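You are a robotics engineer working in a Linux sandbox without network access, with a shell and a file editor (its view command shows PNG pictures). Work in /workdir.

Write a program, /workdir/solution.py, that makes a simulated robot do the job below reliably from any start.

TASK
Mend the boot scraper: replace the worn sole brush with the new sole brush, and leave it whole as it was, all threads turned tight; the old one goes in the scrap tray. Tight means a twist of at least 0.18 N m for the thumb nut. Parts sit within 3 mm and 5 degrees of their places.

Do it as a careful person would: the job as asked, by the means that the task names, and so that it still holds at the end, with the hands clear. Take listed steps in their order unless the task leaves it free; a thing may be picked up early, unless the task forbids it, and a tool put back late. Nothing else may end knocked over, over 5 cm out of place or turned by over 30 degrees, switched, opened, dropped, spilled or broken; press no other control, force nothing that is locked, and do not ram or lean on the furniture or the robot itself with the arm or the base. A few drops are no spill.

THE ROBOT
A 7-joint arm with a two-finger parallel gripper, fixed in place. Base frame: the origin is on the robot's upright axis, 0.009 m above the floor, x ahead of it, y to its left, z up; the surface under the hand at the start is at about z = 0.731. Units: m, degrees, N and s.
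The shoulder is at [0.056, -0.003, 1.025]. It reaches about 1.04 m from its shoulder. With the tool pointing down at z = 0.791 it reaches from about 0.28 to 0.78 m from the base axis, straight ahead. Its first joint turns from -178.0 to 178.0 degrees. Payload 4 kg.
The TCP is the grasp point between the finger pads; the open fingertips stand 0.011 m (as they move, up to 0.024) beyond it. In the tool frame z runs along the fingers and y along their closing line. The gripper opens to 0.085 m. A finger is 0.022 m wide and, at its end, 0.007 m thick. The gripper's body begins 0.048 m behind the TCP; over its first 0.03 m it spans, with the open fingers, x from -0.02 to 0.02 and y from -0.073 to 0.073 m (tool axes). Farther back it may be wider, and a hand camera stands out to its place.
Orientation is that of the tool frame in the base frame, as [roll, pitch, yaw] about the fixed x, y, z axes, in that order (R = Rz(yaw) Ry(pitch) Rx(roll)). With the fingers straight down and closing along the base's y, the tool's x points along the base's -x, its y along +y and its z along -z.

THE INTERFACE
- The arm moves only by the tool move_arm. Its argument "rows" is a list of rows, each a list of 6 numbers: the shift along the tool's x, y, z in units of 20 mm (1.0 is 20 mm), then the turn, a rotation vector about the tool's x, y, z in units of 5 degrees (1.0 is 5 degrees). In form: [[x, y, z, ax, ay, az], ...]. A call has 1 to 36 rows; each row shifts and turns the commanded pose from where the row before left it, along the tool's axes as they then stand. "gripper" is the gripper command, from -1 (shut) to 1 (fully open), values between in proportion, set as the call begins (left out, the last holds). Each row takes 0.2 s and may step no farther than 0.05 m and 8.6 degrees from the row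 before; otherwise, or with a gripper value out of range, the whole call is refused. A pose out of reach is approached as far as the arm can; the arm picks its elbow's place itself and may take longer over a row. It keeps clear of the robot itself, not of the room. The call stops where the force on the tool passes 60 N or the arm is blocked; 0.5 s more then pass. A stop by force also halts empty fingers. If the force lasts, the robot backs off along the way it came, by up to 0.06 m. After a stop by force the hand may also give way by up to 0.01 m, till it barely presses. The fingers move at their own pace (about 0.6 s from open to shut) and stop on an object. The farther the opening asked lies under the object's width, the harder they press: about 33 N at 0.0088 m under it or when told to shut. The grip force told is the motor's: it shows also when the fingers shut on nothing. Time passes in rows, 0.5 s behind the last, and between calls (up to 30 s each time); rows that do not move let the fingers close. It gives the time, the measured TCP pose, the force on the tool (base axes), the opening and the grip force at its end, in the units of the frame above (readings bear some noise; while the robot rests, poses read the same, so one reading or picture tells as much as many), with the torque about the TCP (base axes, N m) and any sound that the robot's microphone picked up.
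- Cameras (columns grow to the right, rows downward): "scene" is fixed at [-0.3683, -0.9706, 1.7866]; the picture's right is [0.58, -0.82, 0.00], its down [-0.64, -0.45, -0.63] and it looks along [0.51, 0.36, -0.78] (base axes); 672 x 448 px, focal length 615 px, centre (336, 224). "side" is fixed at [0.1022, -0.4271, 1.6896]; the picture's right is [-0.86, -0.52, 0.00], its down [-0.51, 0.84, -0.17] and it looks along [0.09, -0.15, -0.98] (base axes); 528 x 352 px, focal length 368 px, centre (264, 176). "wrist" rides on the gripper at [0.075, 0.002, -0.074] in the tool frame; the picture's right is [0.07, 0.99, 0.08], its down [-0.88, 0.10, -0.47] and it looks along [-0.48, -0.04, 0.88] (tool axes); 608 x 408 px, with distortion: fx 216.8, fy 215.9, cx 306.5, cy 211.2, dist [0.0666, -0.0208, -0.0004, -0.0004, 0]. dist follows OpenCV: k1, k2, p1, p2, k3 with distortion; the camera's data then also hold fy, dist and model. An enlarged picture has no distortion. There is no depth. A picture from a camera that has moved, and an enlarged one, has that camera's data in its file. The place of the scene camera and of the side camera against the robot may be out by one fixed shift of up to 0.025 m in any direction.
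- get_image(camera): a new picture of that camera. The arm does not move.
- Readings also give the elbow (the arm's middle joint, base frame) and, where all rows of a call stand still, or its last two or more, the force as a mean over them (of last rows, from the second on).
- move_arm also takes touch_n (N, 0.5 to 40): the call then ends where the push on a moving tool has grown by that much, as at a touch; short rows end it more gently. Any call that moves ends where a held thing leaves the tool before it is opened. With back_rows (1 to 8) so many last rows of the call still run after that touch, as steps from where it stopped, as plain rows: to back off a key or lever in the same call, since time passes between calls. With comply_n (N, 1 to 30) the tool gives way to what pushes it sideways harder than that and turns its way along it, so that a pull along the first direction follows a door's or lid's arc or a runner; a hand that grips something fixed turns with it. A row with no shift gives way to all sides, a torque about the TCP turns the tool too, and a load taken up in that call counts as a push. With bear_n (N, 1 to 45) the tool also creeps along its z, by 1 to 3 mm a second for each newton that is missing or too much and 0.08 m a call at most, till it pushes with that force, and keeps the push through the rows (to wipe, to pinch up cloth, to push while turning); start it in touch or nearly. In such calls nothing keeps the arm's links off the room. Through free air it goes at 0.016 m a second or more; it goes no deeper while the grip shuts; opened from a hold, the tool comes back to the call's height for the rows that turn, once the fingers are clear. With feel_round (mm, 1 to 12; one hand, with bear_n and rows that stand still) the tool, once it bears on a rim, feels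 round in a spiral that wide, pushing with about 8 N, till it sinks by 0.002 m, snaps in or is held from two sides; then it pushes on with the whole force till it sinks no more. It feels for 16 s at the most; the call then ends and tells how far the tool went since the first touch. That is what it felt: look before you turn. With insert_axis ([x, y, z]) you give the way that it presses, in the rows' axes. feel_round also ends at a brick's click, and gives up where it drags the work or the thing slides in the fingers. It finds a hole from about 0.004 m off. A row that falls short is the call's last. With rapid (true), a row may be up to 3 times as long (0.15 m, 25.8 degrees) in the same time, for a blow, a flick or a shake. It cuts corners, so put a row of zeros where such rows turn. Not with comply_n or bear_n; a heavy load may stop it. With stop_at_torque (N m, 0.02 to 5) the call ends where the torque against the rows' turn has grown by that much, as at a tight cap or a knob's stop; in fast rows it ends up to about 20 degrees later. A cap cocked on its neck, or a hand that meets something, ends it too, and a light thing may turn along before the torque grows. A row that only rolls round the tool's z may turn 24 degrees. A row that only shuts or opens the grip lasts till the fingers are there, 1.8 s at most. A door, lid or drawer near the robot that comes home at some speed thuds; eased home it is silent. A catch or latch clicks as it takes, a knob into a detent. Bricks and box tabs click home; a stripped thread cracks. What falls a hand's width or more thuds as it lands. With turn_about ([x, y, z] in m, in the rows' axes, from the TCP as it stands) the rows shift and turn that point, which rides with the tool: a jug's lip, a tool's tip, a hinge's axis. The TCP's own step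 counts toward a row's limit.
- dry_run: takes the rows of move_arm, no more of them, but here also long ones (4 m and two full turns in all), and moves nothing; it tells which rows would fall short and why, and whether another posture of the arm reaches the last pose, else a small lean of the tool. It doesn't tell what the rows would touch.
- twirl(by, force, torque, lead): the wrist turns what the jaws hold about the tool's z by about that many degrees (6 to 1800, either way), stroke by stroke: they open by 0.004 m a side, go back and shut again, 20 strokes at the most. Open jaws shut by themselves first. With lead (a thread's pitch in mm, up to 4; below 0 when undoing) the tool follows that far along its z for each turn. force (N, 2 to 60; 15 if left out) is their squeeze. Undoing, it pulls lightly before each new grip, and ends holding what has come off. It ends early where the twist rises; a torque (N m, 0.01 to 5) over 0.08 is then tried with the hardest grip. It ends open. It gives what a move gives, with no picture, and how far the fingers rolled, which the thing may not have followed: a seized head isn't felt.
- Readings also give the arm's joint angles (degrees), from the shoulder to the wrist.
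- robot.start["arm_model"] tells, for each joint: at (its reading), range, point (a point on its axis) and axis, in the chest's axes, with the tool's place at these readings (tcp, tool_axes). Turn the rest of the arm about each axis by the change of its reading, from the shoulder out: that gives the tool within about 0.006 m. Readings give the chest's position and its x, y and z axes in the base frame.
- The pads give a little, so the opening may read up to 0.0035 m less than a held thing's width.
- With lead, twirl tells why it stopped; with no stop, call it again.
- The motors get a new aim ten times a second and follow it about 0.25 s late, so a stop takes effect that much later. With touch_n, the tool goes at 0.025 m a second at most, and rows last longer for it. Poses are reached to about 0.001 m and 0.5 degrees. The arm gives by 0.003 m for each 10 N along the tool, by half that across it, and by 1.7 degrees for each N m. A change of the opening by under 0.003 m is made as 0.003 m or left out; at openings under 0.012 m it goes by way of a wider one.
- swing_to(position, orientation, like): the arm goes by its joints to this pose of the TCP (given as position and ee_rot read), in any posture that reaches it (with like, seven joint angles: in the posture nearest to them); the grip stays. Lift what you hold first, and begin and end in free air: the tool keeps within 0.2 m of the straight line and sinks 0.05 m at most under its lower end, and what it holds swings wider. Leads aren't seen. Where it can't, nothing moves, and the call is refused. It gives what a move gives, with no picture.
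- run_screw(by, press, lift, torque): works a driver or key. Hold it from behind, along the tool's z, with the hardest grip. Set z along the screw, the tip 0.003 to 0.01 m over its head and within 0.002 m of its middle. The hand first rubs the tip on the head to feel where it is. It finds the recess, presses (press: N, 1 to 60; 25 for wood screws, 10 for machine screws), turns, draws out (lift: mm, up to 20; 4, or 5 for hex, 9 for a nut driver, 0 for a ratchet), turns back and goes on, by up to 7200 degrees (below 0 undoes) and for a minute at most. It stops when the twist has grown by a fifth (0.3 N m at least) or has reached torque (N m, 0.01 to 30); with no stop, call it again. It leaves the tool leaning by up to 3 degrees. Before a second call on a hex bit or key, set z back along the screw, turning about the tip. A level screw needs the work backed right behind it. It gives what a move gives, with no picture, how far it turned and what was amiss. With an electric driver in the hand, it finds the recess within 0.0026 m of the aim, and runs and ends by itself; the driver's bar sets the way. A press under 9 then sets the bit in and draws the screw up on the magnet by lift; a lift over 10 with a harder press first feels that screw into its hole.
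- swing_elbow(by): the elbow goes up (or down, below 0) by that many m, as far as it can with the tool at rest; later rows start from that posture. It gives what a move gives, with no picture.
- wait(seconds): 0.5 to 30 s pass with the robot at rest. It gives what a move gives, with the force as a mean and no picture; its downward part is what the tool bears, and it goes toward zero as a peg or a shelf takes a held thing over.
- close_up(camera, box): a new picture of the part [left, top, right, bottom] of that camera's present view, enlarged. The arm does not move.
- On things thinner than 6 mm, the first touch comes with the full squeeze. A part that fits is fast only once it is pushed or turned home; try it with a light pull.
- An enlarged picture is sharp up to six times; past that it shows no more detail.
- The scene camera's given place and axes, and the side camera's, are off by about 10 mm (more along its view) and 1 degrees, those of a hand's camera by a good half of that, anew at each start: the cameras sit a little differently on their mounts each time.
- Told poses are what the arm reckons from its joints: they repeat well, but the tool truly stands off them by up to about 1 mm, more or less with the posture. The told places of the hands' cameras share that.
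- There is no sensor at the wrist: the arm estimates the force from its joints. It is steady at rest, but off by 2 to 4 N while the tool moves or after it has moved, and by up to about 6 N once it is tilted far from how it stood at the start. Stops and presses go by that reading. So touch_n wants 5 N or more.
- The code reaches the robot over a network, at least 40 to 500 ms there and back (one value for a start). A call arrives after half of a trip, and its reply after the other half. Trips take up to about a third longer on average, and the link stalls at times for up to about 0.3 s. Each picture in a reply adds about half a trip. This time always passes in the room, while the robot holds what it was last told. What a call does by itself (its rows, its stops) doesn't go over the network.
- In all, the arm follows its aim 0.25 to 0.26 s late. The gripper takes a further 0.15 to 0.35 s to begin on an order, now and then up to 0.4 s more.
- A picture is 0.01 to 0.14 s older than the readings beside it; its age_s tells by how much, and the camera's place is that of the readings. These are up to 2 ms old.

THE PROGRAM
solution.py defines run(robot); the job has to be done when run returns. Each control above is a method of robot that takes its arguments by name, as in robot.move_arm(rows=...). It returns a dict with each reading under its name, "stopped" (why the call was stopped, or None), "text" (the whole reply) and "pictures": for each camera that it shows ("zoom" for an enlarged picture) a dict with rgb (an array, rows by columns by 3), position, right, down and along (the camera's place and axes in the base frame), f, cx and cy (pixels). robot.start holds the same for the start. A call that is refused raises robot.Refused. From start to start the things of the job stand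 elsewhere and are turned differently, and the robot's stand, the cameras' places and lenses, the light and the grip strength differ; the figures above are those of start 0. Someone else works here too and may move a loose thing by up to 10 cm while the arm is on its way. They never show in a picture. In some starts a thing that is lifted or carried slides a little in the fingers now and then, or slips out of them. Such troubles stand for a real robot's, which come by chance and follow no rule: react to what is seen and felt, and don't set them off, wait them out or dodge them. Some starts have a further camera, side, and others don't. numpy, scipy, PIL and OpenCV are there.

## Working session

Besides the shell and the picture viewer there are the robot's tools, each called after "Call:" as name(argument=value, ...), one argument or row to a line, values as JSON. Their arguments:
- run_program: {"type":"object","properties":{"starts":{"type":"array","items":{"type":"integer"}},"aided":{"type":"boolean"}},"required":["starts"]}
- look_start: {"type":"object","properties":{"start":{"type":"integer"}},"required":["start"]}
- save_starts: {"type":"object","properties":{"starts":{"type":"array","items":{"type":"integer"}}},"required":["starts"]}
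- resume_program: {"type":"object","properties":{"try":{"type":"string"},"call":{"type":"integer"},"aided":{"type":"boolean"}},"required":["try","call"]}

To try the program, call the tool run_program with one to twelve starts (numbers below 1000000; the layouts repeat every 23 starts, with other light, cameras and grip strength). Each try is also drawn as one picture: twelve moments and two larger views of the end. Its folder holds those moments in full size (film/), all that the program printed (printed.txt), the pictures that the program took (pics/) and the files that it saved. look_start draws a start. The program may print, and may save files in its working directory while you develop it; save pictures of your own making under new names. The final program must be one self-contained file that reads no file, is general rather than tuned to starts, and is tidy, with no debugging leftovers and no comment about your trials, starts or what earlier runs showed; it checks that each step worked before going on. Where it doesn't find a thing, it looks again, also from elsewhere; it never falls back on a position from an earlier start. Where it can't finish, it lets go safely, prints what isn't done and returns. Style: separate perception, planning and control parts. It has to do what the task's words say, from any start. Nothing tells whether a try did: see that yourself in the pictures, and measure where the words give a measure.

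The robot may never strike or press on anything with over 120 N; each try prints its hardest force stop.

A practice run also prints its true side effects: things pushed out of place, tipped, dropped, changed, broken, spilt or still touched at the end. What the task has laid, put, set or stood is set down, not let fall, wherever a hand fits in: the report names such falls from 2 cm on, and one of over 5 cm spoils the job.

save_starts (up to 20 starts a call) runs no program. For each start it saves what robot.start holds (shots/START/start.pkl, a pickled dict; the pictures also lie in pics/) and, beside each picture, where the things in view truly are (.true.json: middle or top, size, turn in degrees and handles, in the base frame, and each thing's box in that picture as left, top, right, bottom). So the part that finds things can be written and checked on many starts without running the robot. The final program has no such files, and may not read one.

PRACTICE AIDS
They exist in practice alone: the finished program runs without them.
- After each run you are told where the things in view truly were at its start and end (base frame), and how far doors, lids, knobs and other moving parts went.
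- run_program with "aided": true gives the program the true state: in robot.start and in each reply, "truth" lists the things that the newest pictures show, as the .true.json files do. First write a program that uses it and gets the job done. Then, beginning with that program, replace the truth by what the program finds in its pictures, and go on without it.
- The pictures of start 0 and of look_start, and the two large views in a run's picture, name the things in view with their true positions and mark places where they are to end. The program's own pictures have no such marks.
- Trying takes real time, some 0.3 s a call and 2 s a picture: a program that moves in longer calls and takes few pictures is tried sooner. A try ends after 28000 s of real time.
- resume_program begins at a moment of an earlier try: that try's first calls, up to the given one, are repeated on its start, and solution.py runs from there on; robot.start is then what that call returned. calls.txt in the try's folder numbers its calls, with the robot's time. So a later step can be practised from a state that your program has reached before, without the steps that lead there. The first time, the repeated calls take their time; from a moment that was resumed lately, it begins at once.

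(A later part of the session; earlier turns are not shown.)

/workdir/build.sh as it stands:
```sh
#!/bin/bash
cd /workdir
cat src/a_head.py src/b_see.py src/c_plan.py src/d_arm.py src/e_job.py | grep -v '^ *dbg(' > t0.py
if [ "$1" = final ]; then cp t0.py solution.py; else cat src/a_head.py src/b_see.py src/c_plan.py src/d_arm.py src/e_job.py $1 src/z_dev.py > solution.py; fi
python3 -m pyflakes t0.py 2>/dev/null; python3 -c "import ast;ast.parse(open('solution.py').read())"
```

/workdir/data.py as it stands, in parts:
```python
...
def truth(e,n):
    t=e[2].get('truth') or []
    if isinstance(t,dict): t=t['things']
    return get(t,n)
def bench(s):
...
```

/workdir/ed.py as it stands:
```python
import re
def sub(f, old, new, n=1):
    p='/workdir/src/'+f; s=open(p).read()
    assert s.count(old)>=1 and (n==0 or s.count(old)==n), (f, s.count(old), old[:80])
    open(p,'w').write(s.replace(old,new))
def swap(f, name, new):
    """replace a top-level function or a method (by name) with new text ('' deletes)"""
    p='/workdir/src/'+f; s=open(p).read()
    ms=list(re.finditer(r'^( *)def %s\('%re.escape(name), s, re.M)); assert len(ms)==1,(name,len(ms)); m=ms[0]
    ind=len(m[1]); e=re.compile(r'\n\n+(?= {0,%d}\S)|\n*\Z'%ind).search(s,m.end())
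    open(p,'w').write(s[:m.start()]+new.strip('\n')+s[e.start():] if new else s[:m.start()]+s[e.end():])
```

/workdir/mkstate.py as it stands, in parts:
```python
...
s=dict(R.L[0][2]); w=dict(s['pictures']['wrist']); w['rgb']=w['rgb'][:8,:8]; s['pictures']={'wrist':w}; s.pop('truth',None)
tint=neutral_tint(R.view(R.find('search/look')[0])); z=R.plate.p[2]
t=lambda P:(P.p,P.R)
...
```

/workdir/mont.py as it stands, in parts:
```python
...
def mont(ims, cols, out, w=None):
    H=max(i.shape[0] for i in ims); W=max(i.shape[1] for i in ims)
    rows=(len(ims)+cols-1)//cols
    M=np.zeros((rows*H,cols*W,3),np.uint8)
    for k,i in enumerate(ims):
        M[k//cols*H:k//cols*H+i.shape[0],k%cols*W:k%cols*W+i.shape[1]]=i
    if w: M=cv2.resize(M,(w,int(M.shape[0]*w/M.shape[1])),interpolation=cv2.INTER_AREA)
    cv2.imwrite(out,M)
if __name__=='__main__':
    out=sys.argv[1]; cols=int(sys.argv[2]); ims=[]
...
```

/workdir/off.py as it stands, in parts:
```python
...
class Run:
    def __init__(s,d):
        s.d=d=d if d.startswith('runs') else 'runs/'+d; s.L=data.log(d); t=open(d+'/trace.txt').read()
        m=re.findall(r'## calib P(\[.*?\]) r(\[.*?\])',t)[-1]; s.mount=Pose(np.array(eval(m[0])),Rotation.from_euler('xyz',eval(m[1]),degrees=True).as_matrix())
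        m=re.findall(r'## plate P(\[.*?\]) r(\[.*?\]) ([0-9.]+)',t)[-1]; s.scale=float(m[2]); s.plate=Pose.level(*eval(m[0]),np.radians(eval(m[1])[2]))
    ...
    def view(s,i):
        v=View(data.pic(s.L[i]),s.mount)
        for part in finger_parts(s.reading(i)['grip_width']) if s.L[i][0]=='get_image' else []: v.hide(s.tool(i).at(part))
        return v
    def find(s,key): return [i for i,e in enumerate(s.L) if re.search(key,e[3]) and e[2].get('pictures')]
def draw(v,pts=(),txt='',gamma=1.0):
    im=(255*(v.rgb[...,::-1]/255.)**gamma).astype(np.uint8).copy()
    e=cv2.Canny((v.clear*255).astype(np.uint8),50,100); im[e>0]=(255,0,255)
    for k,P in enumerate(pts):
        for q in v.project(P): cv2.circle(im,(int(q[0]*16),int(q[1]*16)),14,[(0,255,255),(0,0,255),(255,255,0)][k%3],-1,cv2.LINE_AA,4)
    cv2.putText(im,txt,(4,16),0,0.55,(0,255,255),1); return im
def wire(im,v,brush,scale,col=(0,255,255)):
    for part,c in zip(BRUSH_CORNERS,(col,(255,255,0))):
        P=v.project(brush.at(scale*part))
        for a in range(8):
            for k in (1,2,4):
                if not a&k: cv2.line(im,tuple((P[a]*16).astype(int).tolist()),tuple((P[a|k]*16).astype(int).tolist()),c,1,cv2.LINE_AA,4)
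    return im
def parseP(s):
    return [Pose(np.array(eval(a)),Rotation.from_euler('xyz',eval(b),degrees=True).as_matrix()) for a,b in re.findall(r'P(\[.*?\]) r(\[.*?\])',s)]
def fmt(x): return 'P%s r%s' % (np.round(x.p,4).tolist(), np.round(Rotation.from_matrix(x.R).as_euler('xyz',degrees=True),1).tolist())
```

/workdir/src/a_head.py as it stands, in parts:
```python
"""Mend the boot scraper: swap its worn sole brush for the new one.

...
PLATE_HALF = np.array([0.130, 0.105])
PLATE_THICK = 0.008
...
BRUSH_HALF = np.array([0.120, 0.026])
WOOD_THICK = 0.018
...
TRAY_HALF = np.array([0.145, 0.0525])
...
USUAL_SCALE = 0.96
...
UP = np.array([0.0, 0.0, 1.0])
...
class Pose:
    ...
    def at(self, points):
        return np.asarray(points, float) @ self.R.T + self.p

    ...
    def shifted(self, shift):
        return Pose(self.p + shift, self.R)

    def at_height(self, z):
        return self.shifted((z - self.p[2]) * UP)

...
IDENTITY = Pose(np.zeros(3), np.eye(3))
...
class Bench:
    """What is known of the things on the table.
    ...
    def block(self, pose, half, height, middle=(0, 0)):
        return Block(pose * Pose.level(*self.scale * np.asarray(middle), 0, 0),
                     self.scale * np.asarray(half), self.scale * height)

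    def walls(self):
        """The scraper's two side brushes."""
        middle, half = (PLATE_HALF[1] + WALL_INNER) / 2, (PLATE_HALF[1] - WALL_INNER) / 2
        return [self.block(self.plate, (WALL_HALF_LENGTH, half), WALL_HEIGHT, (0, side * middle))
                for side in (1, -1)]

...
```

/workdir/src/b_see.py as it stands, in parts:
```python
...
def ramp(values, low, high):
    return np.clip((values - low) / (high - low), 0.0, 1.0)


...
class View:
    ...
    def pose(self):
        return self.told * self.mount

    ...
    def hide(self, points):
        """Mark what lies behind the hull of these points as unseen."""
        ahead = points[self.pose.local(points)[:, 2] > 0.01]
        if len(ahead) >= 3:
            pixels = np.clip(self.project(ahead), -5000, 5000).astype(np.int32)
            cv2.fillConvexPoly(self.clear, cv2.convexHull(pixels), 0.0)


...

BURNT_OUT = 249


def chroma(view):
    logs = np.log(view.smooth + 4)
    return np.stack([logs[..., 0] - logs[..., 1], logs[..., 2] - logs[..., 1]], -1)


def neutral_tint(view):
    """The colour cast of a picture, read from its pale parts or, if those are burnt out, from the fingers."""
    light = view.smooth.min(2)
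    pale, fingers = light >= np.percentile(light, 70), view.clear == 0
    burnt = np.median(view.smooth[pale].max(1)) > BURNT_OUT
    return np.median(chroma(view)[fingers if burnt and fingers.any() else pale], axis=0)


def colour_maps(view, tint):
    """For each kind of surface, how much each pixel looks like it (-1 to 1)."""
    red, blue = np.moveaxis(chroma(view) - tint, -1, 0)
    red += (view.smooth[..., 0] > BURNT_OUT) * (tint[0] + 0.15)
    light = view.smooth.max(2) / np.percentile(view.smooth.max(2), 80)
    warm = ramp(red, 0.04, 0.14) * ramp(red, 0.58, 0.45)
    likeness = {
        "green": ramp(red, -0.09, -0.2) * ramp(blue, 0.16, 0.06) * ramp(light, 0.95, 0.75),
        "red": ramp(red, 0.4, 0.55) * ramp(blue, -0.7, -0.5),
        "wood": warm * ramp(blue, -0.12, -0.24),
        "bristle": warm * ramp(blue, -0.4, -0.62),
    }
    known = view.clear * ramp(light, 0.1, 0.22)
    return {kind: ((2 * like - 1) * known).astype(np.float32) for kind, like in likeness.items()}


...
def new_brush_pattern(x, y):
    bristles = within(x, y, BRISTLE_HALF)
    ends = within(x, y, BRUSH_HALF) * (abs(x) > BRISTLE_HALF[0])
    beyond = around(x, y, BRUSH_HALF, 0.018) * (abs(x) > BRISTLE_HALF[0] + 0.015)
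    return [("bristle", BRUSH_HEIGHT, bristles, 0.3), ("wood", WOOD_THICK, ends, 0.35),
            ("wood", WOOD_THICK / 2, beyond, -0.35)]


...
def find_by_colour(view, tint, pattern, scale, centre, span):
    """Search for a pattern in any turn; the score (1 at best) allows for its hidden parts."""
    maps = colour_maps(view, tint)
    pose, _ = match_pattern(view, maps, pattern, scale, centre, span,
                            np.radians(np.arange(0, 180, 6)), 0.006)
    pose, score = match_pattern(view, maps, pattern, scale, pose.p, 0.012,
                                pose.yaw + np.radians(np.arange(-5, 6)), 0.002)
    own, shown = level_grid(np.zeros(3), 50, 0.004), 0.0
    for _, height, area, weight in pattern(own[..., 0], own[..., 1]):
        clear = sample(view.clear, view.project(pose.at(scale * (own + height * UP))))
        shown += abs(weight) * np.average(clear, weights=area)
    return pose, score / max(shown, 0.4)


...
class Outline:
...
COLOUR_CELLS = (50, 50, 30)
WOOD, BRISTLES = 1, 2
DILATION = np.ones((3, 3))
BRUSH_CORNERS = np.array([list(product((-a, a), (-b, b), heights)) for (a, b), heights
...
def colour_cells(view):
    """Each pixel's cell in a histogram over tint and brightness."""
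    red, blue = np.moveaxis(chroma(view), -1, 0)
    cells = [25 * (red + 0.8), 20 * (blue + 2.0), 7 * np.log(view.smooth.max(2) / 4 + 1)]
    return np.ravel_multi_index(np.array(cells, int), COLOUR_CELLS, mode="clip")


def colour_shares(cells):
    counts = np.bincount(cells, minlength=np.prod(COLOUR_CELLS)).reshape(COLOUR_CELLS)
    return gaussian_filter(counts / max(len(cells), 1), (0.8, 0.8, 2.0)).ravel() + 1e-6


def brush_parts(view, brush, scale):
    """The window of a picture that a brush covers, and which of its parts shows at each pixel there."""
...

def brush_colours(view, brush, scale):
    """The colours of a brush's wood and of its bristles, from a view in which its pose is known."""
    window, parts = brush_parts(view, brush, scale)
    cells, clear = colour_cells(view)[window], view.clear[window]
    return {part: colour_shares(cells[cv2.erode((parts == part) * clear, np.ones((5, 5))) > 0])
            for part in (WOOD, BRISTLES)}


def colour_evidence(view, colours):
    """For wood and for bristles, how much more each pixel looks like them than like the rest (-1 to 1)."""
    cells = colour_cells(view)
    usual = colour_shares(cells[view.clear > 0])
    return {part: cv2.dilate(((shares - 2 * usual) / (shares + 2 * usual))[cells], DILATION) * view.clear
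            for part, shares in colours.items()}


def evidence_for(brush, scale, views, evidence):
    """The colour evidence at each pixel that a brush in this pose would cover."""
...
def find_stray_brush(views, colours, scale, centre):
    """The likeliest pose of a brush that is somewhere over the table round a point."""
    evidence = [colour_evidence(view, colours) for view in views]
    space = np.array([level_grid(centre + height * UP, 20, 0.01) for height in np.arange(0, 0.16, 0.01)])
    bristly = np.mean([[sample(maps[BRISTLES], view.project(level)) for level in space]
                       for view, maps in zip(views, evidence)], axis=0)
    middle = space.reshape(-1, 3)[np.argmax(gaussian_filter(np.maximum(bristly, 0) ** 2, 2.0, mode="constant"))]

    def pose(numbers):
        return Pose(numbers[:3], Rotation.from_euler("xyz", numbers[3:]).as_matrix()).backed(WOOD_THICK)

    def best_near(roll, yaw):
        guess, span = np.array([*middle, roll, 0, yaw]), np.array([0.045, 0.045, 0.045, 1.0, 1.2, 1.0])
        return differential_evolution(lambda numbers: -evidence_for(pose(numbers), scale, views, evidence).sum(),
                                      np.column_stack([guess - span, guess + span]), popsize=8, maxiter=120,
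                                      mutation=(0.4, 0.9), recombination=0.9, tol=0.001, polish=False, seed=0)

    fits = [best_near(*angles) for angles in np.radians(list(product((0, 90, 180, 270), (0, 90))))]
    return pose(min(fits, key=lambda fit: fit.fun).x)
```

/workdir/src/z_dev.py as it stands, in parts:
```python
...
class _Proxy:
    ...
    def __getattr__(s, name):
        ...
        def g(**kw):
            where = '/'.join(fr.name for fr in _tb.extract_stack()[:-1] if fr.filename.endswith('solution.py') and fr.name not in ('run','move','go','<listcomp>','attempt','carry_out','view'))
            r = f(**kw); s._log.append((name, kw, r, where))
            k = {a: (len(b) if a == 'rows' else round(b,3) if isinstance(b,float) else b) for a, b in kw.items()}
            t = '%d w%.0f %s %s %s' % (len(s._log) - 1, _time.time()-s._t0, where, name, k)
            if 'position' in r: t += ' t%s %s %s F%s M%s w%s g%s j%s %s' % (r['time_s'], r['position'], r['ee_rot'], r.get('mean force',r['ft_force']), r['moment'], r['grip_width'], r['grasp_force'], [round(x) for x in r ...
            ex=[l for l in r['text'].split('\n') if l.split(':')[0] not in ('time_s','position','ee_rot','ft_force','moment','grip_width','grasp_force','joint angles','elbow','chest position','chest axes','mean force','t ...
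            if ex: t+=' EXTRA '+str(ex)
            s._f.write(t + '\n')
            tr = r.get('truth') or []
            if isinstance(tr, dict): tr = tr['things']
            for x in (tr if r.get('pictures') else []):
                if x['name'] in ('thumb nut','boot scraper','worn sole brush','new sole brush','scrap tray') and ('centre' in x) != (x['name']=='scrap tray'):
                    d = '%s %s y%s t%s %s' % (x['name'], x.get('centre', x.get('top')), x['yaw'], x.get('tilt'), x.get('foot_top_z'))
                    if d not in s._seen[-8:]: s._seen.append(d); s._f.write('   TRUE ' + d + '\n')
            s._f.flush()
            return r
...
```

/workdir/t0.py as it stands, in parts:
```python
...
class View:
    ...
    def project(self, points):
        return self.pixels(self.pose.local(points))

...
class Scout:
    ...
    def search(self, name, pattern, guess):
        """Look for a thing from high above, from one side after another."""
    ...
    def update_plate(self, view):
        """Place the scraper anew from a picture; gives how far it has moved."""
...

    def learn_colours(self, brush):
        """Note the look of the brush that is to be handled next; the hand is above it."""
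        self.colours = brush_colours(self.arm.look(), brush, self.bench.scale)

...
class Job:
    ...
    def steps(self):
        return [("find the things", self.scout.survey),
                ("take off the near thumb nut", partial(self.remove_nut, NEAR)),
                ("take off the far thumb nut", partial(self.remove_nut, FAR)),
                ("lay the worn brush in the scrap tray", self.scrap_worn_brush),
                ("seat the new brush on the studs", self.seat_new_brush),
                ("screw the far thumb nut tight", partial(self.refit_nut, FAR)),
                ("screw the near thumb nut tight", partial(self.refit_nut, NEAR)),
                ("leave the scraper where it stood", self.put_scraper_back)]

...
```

```bash
cd /workdir && cat > strays.py <<'E'
from off import *; import sys
ims=[]
for d in sys.argv[1:]:
    r=Run(d); t=open(r.d+'/trace.txt').read()
    for m in re.finditer(r'## stray .*\n## match (.*)',t):
        i=int(re.findall(r'\n(\d+) w',t[:m.start()])[-1]); P=parseP(m[0])[0]
        name='worn sole brush' if 'scrap_worn' in r.L[i][3] else 'new sole brush'
        ks=[k for k in r.find('find_stray/look') if k<=i][-4:]
        T=sum((data.truth(r.L[k],name) for k in ks),[])
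        c=P.at([0,0,.022*r.scale]); tilt=np.degrees(np.arccos(P.R[2,2]))
        nxt=re.search(r'## way (.*)',t[m.end():]); g=parseP(nxt[0])[2] if nxt else IDENTITY
        e=np.round((c-T[0]['centre'])*1000).astype(int).tolist() if T else None
        print(d[4:],i,name[:4],fmt(r.plate.inverse*P).replace(', ',','),'err',e,'tilt',round(tilt),T and T[0]['tilt'],'m',m[1][1:5],'cost',nxt and nxt[1].split()[-1])
        if T and (T[0]['tilt']>4 or max(map(abs,e))>3):
            for k in (ks[0],ks[2]):
                v=r.view(k); im=wire(draw(v),v,P,r.scale); x,y=np.clip(v.project(c).astype(int),130,v.size-130); im=im[y-130:y+130,x-130:x+130].copy()
                cv2.putText(im,f'{d[9:]} {i}',(4,16),0,.55,(0,0,255),2); ims.append(im)
if ims: mont.mont(ims,6,'v/a.png')
E
python3 strays.py 018_start{12,13,16,22,10}; grep -B2 "is not where it should" runs/018_start{13,22}/trace.txt | cut -c1-150
```

```text
start12 144 new  P[-0.091,-0.2014,-0.002] r[2.3,0.8,-168.4] err [1, 0, -2] tilt 2 0 m 0.91 cost 0.014
start13 151 new  P[0.0007,0.0008,0.0084] r[1.0,-0.4,-0.4] err [-1, 0, 0] tilt 1 0 m 0.87 cost 0.0076
start13 202 new  P[-0.0012,0.0007,0.0089] r[-0.7,-0.4,-0.4] err [-1, 0, 1] tilt 1 0 m 0.87 cost 0.0068
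start16 135 new  P[-0.0006,-0.001,0.0085] r[-0.6,-0.3,-0.1] err [0, -1, 0] tilt 1 0 m 0.85 cost 0.009
start16 186 new  P[0.0011,-0.0013,0.0091] r[-0.0,-0.1,-0.4] err [0, -1, 0] tilt 0 0 m 0.83 cost 0.0077
start16 237 new  P[0.0011,-0.001,0.0085] r[-0.7,-0.4,0.3] err [0, -1, 0] tilt 1 0 m 0.85 cost 0.0092
start16 288 new  P[-0.0007,-0.0004,0.0091] r[0.7,0.2,-0.1] err [1, 0, 0] tilt 1 0 m 0.84 cost 0.0077
start16 339 new  P[-0.0014,-0.0008,0.0086] r[0.5,-0.2,-0.3] err [0, -1, 0] tilt 0 0 m 0.85 cost 0.0086
start22 133 new  P[-0.0004,0.0004,0.0096] r[-1.6,1.2,-0.4] err [0, 1, 1] tilt 2 0 m 0.85 cost 0.0041
start22 185 new  P[0.0,-0.0003,0.0105] r[-1.1,-0.0,0.4] err [-1, 2, 2] tilt 1 0 m 0.86 cost 0.0042
start22 237 new  P[-0.0011,-0.0008,0.01] r[-0.0,0.3,-0.2] err [0, 1, 2] tilt 0 0 m 0.85 cost 0.0039
start22 285 new  P[0.0077,-0.0157,0.0375] r[90.5,0.9,-0.4] err [9, 0, 3] tilt 91 94 m 0.38 cost 0.0019
start22 303 new  P[0.0145,-0.0211,0.0366] r[79.9,1.8,-0.3] err [13, -5, 6] tilt 80 94 m 0.37 cost 0.0029
start10 158 new  P[-0.0002,0.0009,0.0065] r[0.8,0.4,-0.0] err [-2, 0, -2] tilt 1 0 m 0.89 cost 0.0153
start10 204 new  P[-0.1368,-0.1881,0.0216] r[94.4,0.3,-18.8] err [-2, 1, -4] tilt 94 94 m 0.80 cost 1.0715
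start10 228 new  P[-0.1183,-0.1616,-0.0026] r[-0.1,-0.2,-14.2] err [-2, 1, -3] tilt 0 0 m 0.92 cost 0.0111
runs/018_start13/trace.txt-   TRUE new sole brush [0.595, 0.5, 0.767] y-44.0 t0 [0.746, 0.787]
runs/018_start13/trace.txt-## match [-0.9998, -0.9998, -0.9999, -0.9862, -0.9998]
runs/018_start13/trace.txt:Could not seat the new brush on the studs: the brush is not where it should be.
--
runs/018_start22/trace.txt-   TRUE new sole brush [0.517, -0.379, 0.765] y-95.0 t94 [0.737, 0.792]
runs/018_start22/trace.txt-## match [0.1669, 0.2442, 0.0067, -0.8626, -0.6923]
runs/018_start22/trace.txt:Could not seat the new brush on the studs: the brush is not where it should be.
--
runs/018_start22/trace.txt-307 w805 seat_new_brush/ready_new_brush/lay_brush/grip_brush/look get_image {'camera': 'wrist'}
runs/018_start22/trace.txt-## match [0.2393, 0.2912, 0.115, -0.7349, -0.7811]
runs/018_start22/trace.txt:Could not seat the new brush on the studs: the brush is not where it should be.
```

View /workdir/v/a.png

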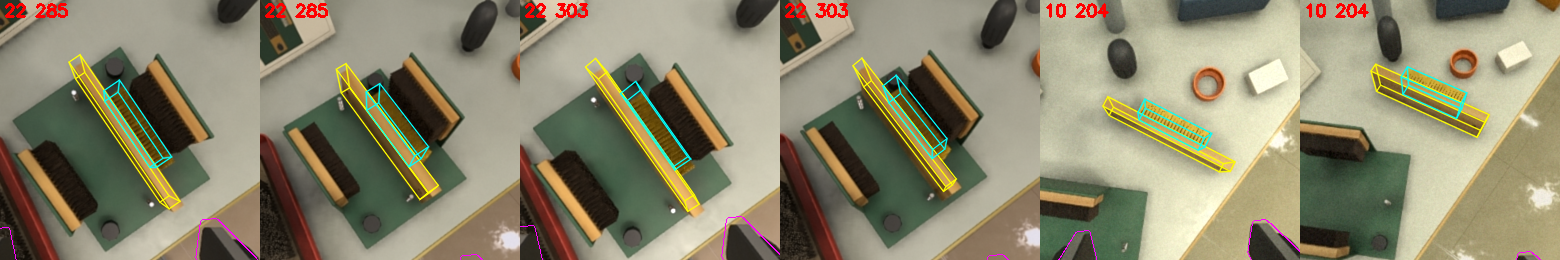

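```bash
cd /workdir && cat > t7.py <<'E'
from off import *
r=Run('018_start10'); print(r.L[325][2]['stopped']); print(r.L[327][2]['stopped'][-90:])
import collections
for d in sorted(glob.glob('runs/01[68]_*')):
    t=open(d+'/trace.txt').read()
    x=re.findall(r"twirl \{'by': (-?\d+).*?t[\d.]+ \[.*?, .*?, (.*?)\].*? j\[.*?\] (.{0,12}).*?rolled: (-?\d+)",t)
    print(d[5:],' '.join('%s%s'%(c,'!' if 'turns' in b else 'OFF|' if 'has come' in b else 'T' if 'twist' in b else '' if 'EXTRA' in b else b) for a,z,b,c in x))
E
python3 t7.py; cat > p1.py <<'E'
from ed import *
swap('b_see.py','colour_shares','''
def colour_shares(cells):
    """A histogram with wide skirts, so that shaded or sunlit faces count as well."""
    counts = np.bincount(cells, minlength=np.prod(COLOUR_CELLS)).reshape(COLOUR_CELLS) / max(len(cells), 1)
    return sum(gaussian_filter(counts, (width, width, 2 * width)) for width in (0.7, 2.5)).ravel() + 1e-9
''')
swap('b_see.py','brush_colours','''
def brush_colours(view, brush, scale):
    """For wood and for bristles, how far each colour speaks for them (-1 to 1); from a brush in a known pose."""
    cells, parts = colour_cells(view), np.zeros(view.clear.shape, np.uint8)
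    window, covered = brush_parts(view, brush, scale)
    parts[window] = covered
    shares = [colour_shares(cells[cv2.erode((parts == part) * view.clear, np.ones((5, 5))) > 0])
              for part in (OTHER, WOOD, BRISTLES)]
    other = 2 * shares[OTHER] + 1e-5
    return {part: (shares[part] - other) / (shares[part] + other) for part in (WOOD, BRISTLES)}
''')
swap('b_see.py','colour_evidence','''
def colour_evidence(view, colours):
    cells = colour_cells(view)
    return {part: table[cells] * view.clear for part, table in colours.items()}
''')
sub('b_see.py','WOOD, BRISTLES = 1, 2\nDILATION = np.ones((3, 3))','OTHER, WOOD, BRISTLES = range(3)')
E
python3 p1.py; ./build.sh; cat > refit.py <<'E'
# refit logged stray cases offline: refit.py run:call ... | run (all cases)
from off import *; import sys
from multiprocessing import Pool
def cases(a):
    d=a.split(':')[0]; t=open(f'runs/{d}/trace.txt').read()
    al=[int(re.findall(r'\n(\d+) w',t[:m.start()])[-1]) for m in re.finditer(r'## stray ',t)]
    return [(d,i) for i in al if ':' not in a or str(i) in a.split(':')[1].split(',')]
def one(c):
    d,i=c; r=Run(d); t=open(r.d+'/trace.txt').read(); m=re.search(r'## stray (\[.*?\]).*',t[t.index('\n%d w'%i):]); Ps=parseP(m[0])
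    b=Bench(); b.scale=r.scale; b.plate=Ps[1]
    worn='scrap_worn' in r.L[i][3]; j=[k for k in r.find('learn_colours') if k<i][-1]; pre=t[:t.index('\n%d w'%j)]
    known=parseP(re.findall('## update_plate.*',pre)[-1])[1].shifted(r.scale*PLATE_THICK*UP) if worn else parseP(re.findall('## new brush.*',pre)[-1])[0]
    ks=[k for k in r.find('find_stray/.*look') if k<=i][-4:]; views=[r.view(k) for k in ks]; v0=r.view(j)
    for v in views+[v0]:
        for w in b.walls(): v.hide(w.points)
    col=brush_colours(v0,known,b.scale); P=find_stray_brush(views,col,b.scale,np.array(eval(m[1])))
    f=evidence_for(P,b.scale,views,[colour_evidence(v,col) for v in views])
    T=sum((data.truth(r.L[k],'worn sole brush' if worn else 'new sole brush') for k in ks),[])
    cc=P.at([0,0,.022*r.scale]); e=np.round((cc-T[0]['centre'])*1000).astype(int).tolist() if T else None
    dy=T and round((np.degrees(P.yaw)-T[0]['yaw'])%180-90)
    txt=' '.join(map(str,(d[9:],i,'worn' if worn else 'new',fmt(b.plate.inverse*P).replace(', ',','),'err',e,'yaw',dy,'tilt',round(np.degrees(np.arccos(P.R[2,2]))),T and T[0]['tilt'],'m %.2f'%(f.sum()/max(np.count_nonzero(f),len(f)/2,1)))))
    ims=[]
    for v in (views[0],views[2]):
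        x,y=np.clip(v.project(np.array(T[0]['centre']) if T else cc).astype(int),120,v.size-120); ev=colour_evidence(v,col)
        for im in (wire(draw(v),v,P,r.scale),(np.dstack([ev[2],ev[1],ev[1]])*127+128).astype(np.uint8)):
            im=im[y-120:y+120,x-120:x+120].copy(); cv2.putText(im,f'{d[9:]} {i}',(4,16),0,.55,(0,0,255),2); ims.append(im)
    return txt,ims
if __name__=='__main__':
    out=Pool(2).map(one,sum((cases(a) for a in sys.argv[1:]),[]),1)
    for t,_ in out: print(t)
    mont.mont(sum((i for _,i in out),[])[:48],8,'v/a.png')
E
OMP_NUM_THREADS=1 python3 refit.py 018_start22:237,285,303 018_start10
```

```text
it turns too hard, or the strokes slip, at about 0.71 N m
it turns too hard, or the strokes slip, at about 0.71 N m
016_start0 -720 -720 -720 -350OFF| -720 -720 -330OFF|
016_start1 -720 -720 -720 -160OFF| -720 -720 -720OFF|
016_start10 -720 -720 -280OFF| -720 -720 -280OFF|
016_start11 -720 -720 -340OFF| -720 -720 -500OFF|
016_start12 
016_start14 
016_start18 
016_start19 -720 -720 -720 -510OFF| -720 -720 -720 -310OFF|
016_start2 -720 -720 -720 -370OFF|
016_start5 -720 -720 -530OFF| -720 -720 -330OFF|
016_start6 -720 -720 -720OFF| -720 -720 -690OFF|
016_start8 -720 -720 -500OFF| -720 -720 -310OFF|
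018_start10 -720 -720 -280OFF| -720 -720 -280OFF| -630 -720 -376! -197! -106! -146! -146! -680 -640 -238! -185! -620OFF| 910 720 219T 1T 750 720 373T 1T
018_start12 -720 -720 -720 -520OFF| -720 -720 -720OFF| 860 900 620T 0T 770 900 579T 90 1T
018_start13 -720 -720 -400OFF| -720 -720 -550OFF| 750 812T 1T 780 784T 1T
018_start14 -720 -720 -550OFF| -720 -720 -510OFF|
018_start15 -720 -720 -720 -220OFF| -720 -720 -540OFF| 750 900 322T 0T 780 720 476T 2T
018_start16 -720 -720 -660OFF| -720 -720 -480OFF|
018_start17 -720 -720 -190OFF|
018_start18 -720 -720 -720 -330OFF| -720 -720 -720 -300OFF| 910 900 218T 1T 770 890 372T 1T
018_start20 -720 -720 -260OFF| -720 -720 -400OFF| -643! -90! -189! -193! -440OFF| 930 543T 1T 770 682T 1T
018_start21 -720 -690OFF| -720 -720 -320OFF| 920 502T 0T 770 656T 1T
018_start22 -720 -720 -720OFF| -720 -720 -680OFF|
018_start7 -720 -720 -190OFF| -720 -720 -510OFF| 730 824T 0T 770 784T 1T
22 237 new P[-0.0005,-0.0015,0.0064] r[-2.9,0.2,0.5] err [1, 1, -2] yaw 1 tilt 3 0 m 0.85
22 285 new P[0.0076,-0.0159,0.0362] r[92.8,0.6,-0.6] err [9, 0, 1] yaw 1 tilt 93 94 m 0.67
22 303 new P[0.0139,-0.0163,0.0348] r[91.2,1.2,-0.6] err [13, -1, 0] yaw 1 tilt 91 94 m 0.64
10 158 new P[0.0016,-0.0005,0.0037] r[-0.6,-0.0,0.1] err [-1, 0, -5] yaw 0 tilt 1 0 m 0.87
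10 204 new P[-0.137,-0.19,0.0182] r[89.1,-0.4,-18.7] err [-2, -1, -6] yaw 0 tilt 89 94 m 0.87
10 228 new P[-0.1181,-0.1634,-0.006] r[-0.7,0.3,-14.3] err [-3, 0, -6] yaw 0 tilt 1 0 m 0.82
```

View /workdir/v/a.png

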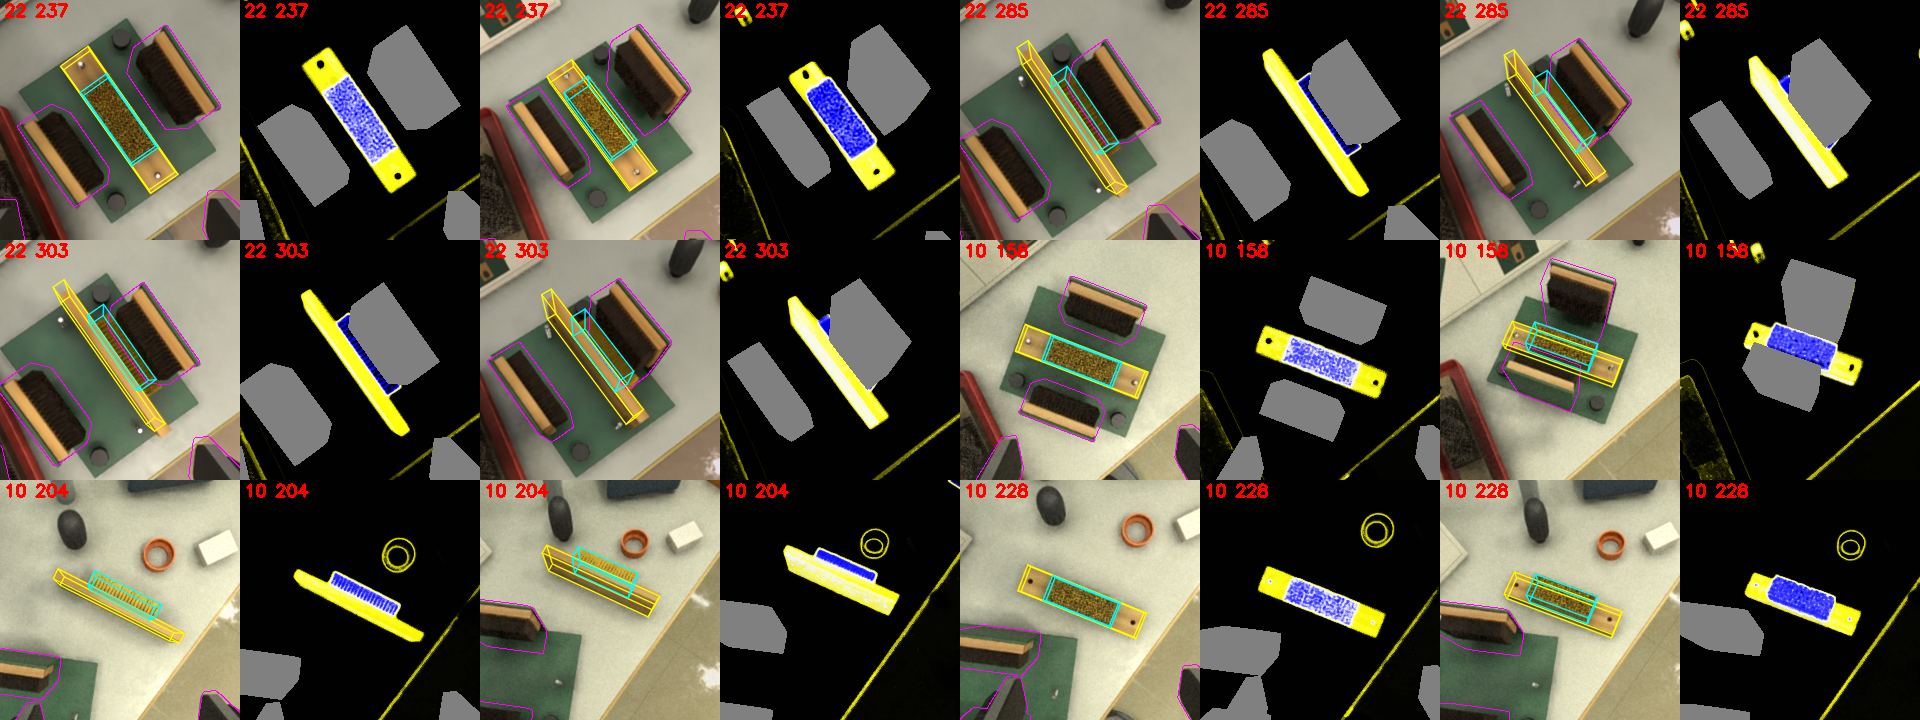

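```bash
cd /workdir && cat > p1.py <<'E'
from ed import *
swap('b_see.py','colour_evidence','''
def colour_evidence(view, colours):
    cells = colour_cells(view)
    return {part: cv2.dilate(table[cells], np.ones((3, 3))) * view.clear for part, table in colours.items()}
''')
swap('b_see.py','best_near','''
    def best_near(guess, span):
        return differential_evolution(lambda numbers: -evidence_for(pose(numbers), scale, views, evidence).sum(),
                                      np.column_stack([guess - span, guess + span]), popsize=8, maxiter=100,
                                      mutation=(0.4, 0.9), recombination=0.9, tol=0.001, polish=False, seed=0)
''')
sub('b_see.py','''    fits = [best_near(*angles) for angles in np.radians(list(product((0, 90, 180, 270), (0, 90))))]
    return pose(min(fits, key=lambda fit: fit.fun).x)''','''    fits = [best_near(np.array([*middle, roll, 0, yaw]), np.repeat([0.06, 1.0], 3))
            for roll, yaw in np.radians(list(product((0, 90, 180, 270), (0, 90))))]
    return pose(best_near(min(fits, key=lambda fit: fit.fun).x, np.repeat([0.02, 0.3], 3)).x)''')
E
python3 p1.py; ./build.sh; OMP_NUM_THREADS=1 python3 refit.py 018_start22:237,285,303 018_start10; grep "## \(search\|by colour\) new" runs/018_start14/trace.txt | cut -c1-100 | head -9; cat > t7.py <<'E'
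from off import *
r=Run('018_start14'); ims=[]; tint=neutral_tint(r.view(r.find('search/look')[0])); print(tint)
for i in (r.find('search/look')[0], r.find('check_new_brush/check_by_colour/look_down')[0]):
    v=r.view(i); m=colour_maps(v,tint); ims+=[draw(v),(np.dstack([m['bristle'],m['green'],m['wood']])*127+128).astype(np.uint8)]
ims.append(draw(r.view(r.find('park_nut/check_nut')[0]))); ims.append(draw(r.view(r.find('lay_brush/grip_brush')[0])))
mont.mont(ims,3,'v/a.png',1500)
E
python3 t7.py
```

```text
22 237 new P[-0.0013,-0.0004,0.0108] r[-1.0,0.5,-0.4] err [0, 1, 2] yaw 0 tilt 1 0 m 0.95
22 285 new P[-0.0013,-0.0147,0.0383] r[95.0,-0.2,-0.2] err [0, 2, 2] yaw 1 tilt 95 94 m 0.86
22 303 new P[0.0001,-0.0154,0.0377] r[95.7,-0.8,0.2] err [0, 1, 1] yaw 1 tilt 96 94 m 0.88
10 158 new P[0.0006,0.0033,0.006] r[7.7,-0.1,0.4] err [-2, 0, -2] yaw 0 tilt 8 0 m 0.95
10 204 new P[-0.1375,-0.189,0.023] r[96.2,-0.4,-18.5] err [-3, 0, -4] yaw 0 tilt 96 94 m 0.93
10 228 new P[-0.1176,-0.1626,-0.0025] r[0.1,-0.2,-14.2] err [-2, 0, -3] yaw 0 tilt 0 0 m 0.95
## search new brush P[0.3962, -0.6014, 0.74] r[0.0, 0.0, 2.0] 0.3688
## search new brush P[0.3822, -0.5614, 0.74] r[0.0, 0.0, 132.0] 0.464
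## search new brush P[0.4022, -0.5994, 0.74] r[0.0, 0.0, 2.0] 0.2865
## search new brush P[0.3942, -0.5994, 0.74] r[0.0, 0.0, 3.0] 0.3096
## search new brush P[0.9262, -0.0214, 0.74] r[0.0, 0.0, 34.0] 0.5905
## by colour new brush P[1.0382, 0.1166, 0.7378] r[0.0, 0.0, 125.0] 0.3231
## search new brush P[0.5982, -0.1514, 0.7378] r[0.0, 0.0, 12.0] 0.5106
## by colour new brush P[0.7602, 0.0106, 0.7378] r[0.0, 0.0, 107.0] 0.2691
## search new brush P[0.8842, 0.0006, 0.7378] r[0.0, 0.0, 77.0] 0.5577
[ 0.2391324 -0.1423316]
```

View /workdir/v/a.png

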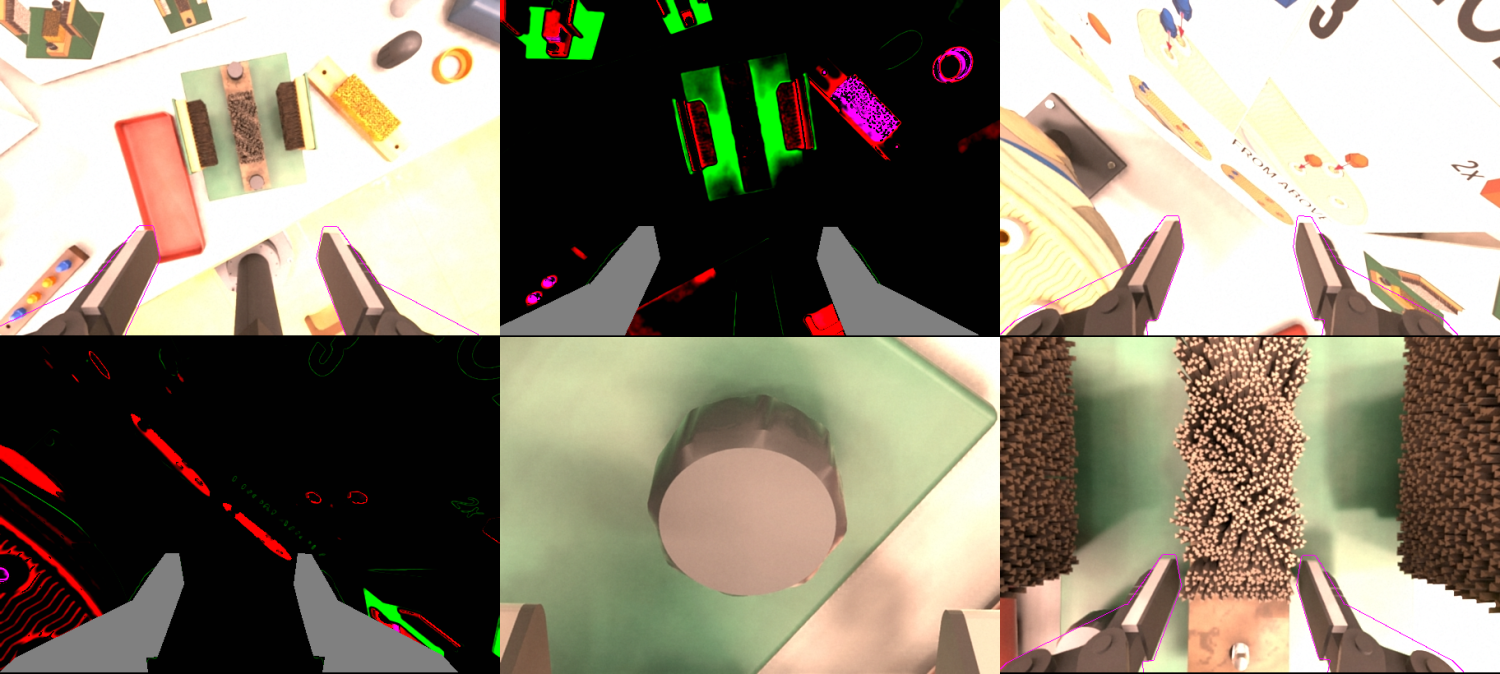

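```bash
cd /workdir && cat > p1.py <<'E'
from ed import *
sub('b_see.py','''    red, blue = np.moveaxis(chroma(view) - tint, -1, 0)
    red += (view.smooth[..., 0] > BURNT_OUT) * (tint[0] + 0.15)
''','''    cast = np.where(view.smooth[..., :1] > BURNT_OUT, BURNT_TINT, tint)
    red, blue = np.moveaxis(chroma(view) - cast, -1, 0)
''')
sub('b_see.py','BURNT_OUT = 249\n','BURNT_OUT = 249\nBURNT_TINT = (-0.15, 0.06)  # a pixel whose red is burnt out is warmer than it reads\n')
sub('b_see.py','''bristles, 0.3), ("wood", WOOD_THICK, ends, 0.35),
            ("wood", WOOD_THICK / 2, beyond, -0.35)]''','''bristles, 0.4), ("wood", WOOD_THICK, ends, 0.3),
            ("wood", WOOD_THICK / 2, beyond, -0.3)]''')
sub('b_see.py','max(shown, 0.4)','max(shown, 0.8)')
sub('b_see.py','ramp(light, 0.95, 0.75)','ramp(light, 0.98, 0.85)')
E
python3 p1.py; ./build.sh; cat > t8.py <<'E'
from off import *
from multiprocessing import Pool
def one(d):
    try: r=Run(d)
    except Exception: return ''
    s=int(d.split('start')[1]); st,T,pl,b=data.bench(s%23); v=r.view(r.find('search/look')[0]); tint=neutral_tint(v); o=d[5:]
    for pat,P,half in ((plate_pattern,b.plate,PLATE_HALF),(tray_pattern,b.tray,TRAY_HALF),(new_brush_pattern,b.new_brush,BRUSH_HALF)):
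        v=r.view(r.find('search/look')[0]); P=P.at_height(r.plate.p[2])
        p,sc=find_by_colour(v,tint,pat,USUAL_SCALE,r.plate.p,.45)
        m=v.clear.copy(); v.hide(b.block(P,half+.01,.05).points); v.smooth[(v.clear==0)&(m>0)]=np.percentile(v.smooth.reshape(-1,3),80,axis=0); v.clear=m
        q,s2=find_by_colour(v,tint,pat,USUAL_SCALE,r.plate.p,.45)
        o+=' | %.2f %2.0fmm f%.2f'%(sc,np.linalg.norm(p.p-P.p)*1000,s2)
    return o
if __name__=='__main__':
    import sys
    for o in Pool(2).map(one,sorted(glob.glob(sys.argv[1]))): print(o)
E
OMP_NUM_THREADS=1 python3 t8.py 'runs/018_*'
```

```text
018_start10 | 0.73  3mm f0.16 | 0.92  9mm f0.29 | 0.80 10mm f0.24
018_start12 | 0.90  0mm f0.19 | 0.93  3mm f0.25 | 0.87  5mm f0.23
018_start13 | 0.82  2mm f0.15 | 0.93  5mm f0.26 | 0.85  5mm f0.23
018_start14 | 0.61  5mm f0.27 | 0.89  2mm f0.26 | 0.54  6mm f0.25
018_start15 | 0.88  1mm f0.15 | 0.91  3mm f0.26 | 0.91  8mm f0.15
018_start16 | 0.87  3mm f0.18 | 0.94  3mm f0.26 | 0.68  9mm f0.20
018_start17 | 0.89  2mm f0.21 | 0.94  5mm f0.27 | 0.85  3mm f0.23
018_start18 | 0.80  4mm f0.31 | 0.92  2mm f0.30 | 0.83  5mm f0.27
018_start20 | 0.84  1mm f0.19 | 0.76  6mm f0.25 | 0.86  4mm f0.22
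018_start21 | 0.90  2mm f0.23 | 0.88  4mm f0.27 | 0.86  5mm f0.23
018_start22 | 0.86  2mm f0.19 | 0.88  3mm f0.29 | 0.80  4mm f0.23
018_start7 | 0.90  1mm f0.21 | 0.94  4mm f0.28 | 0.85  4mm f0.20
```

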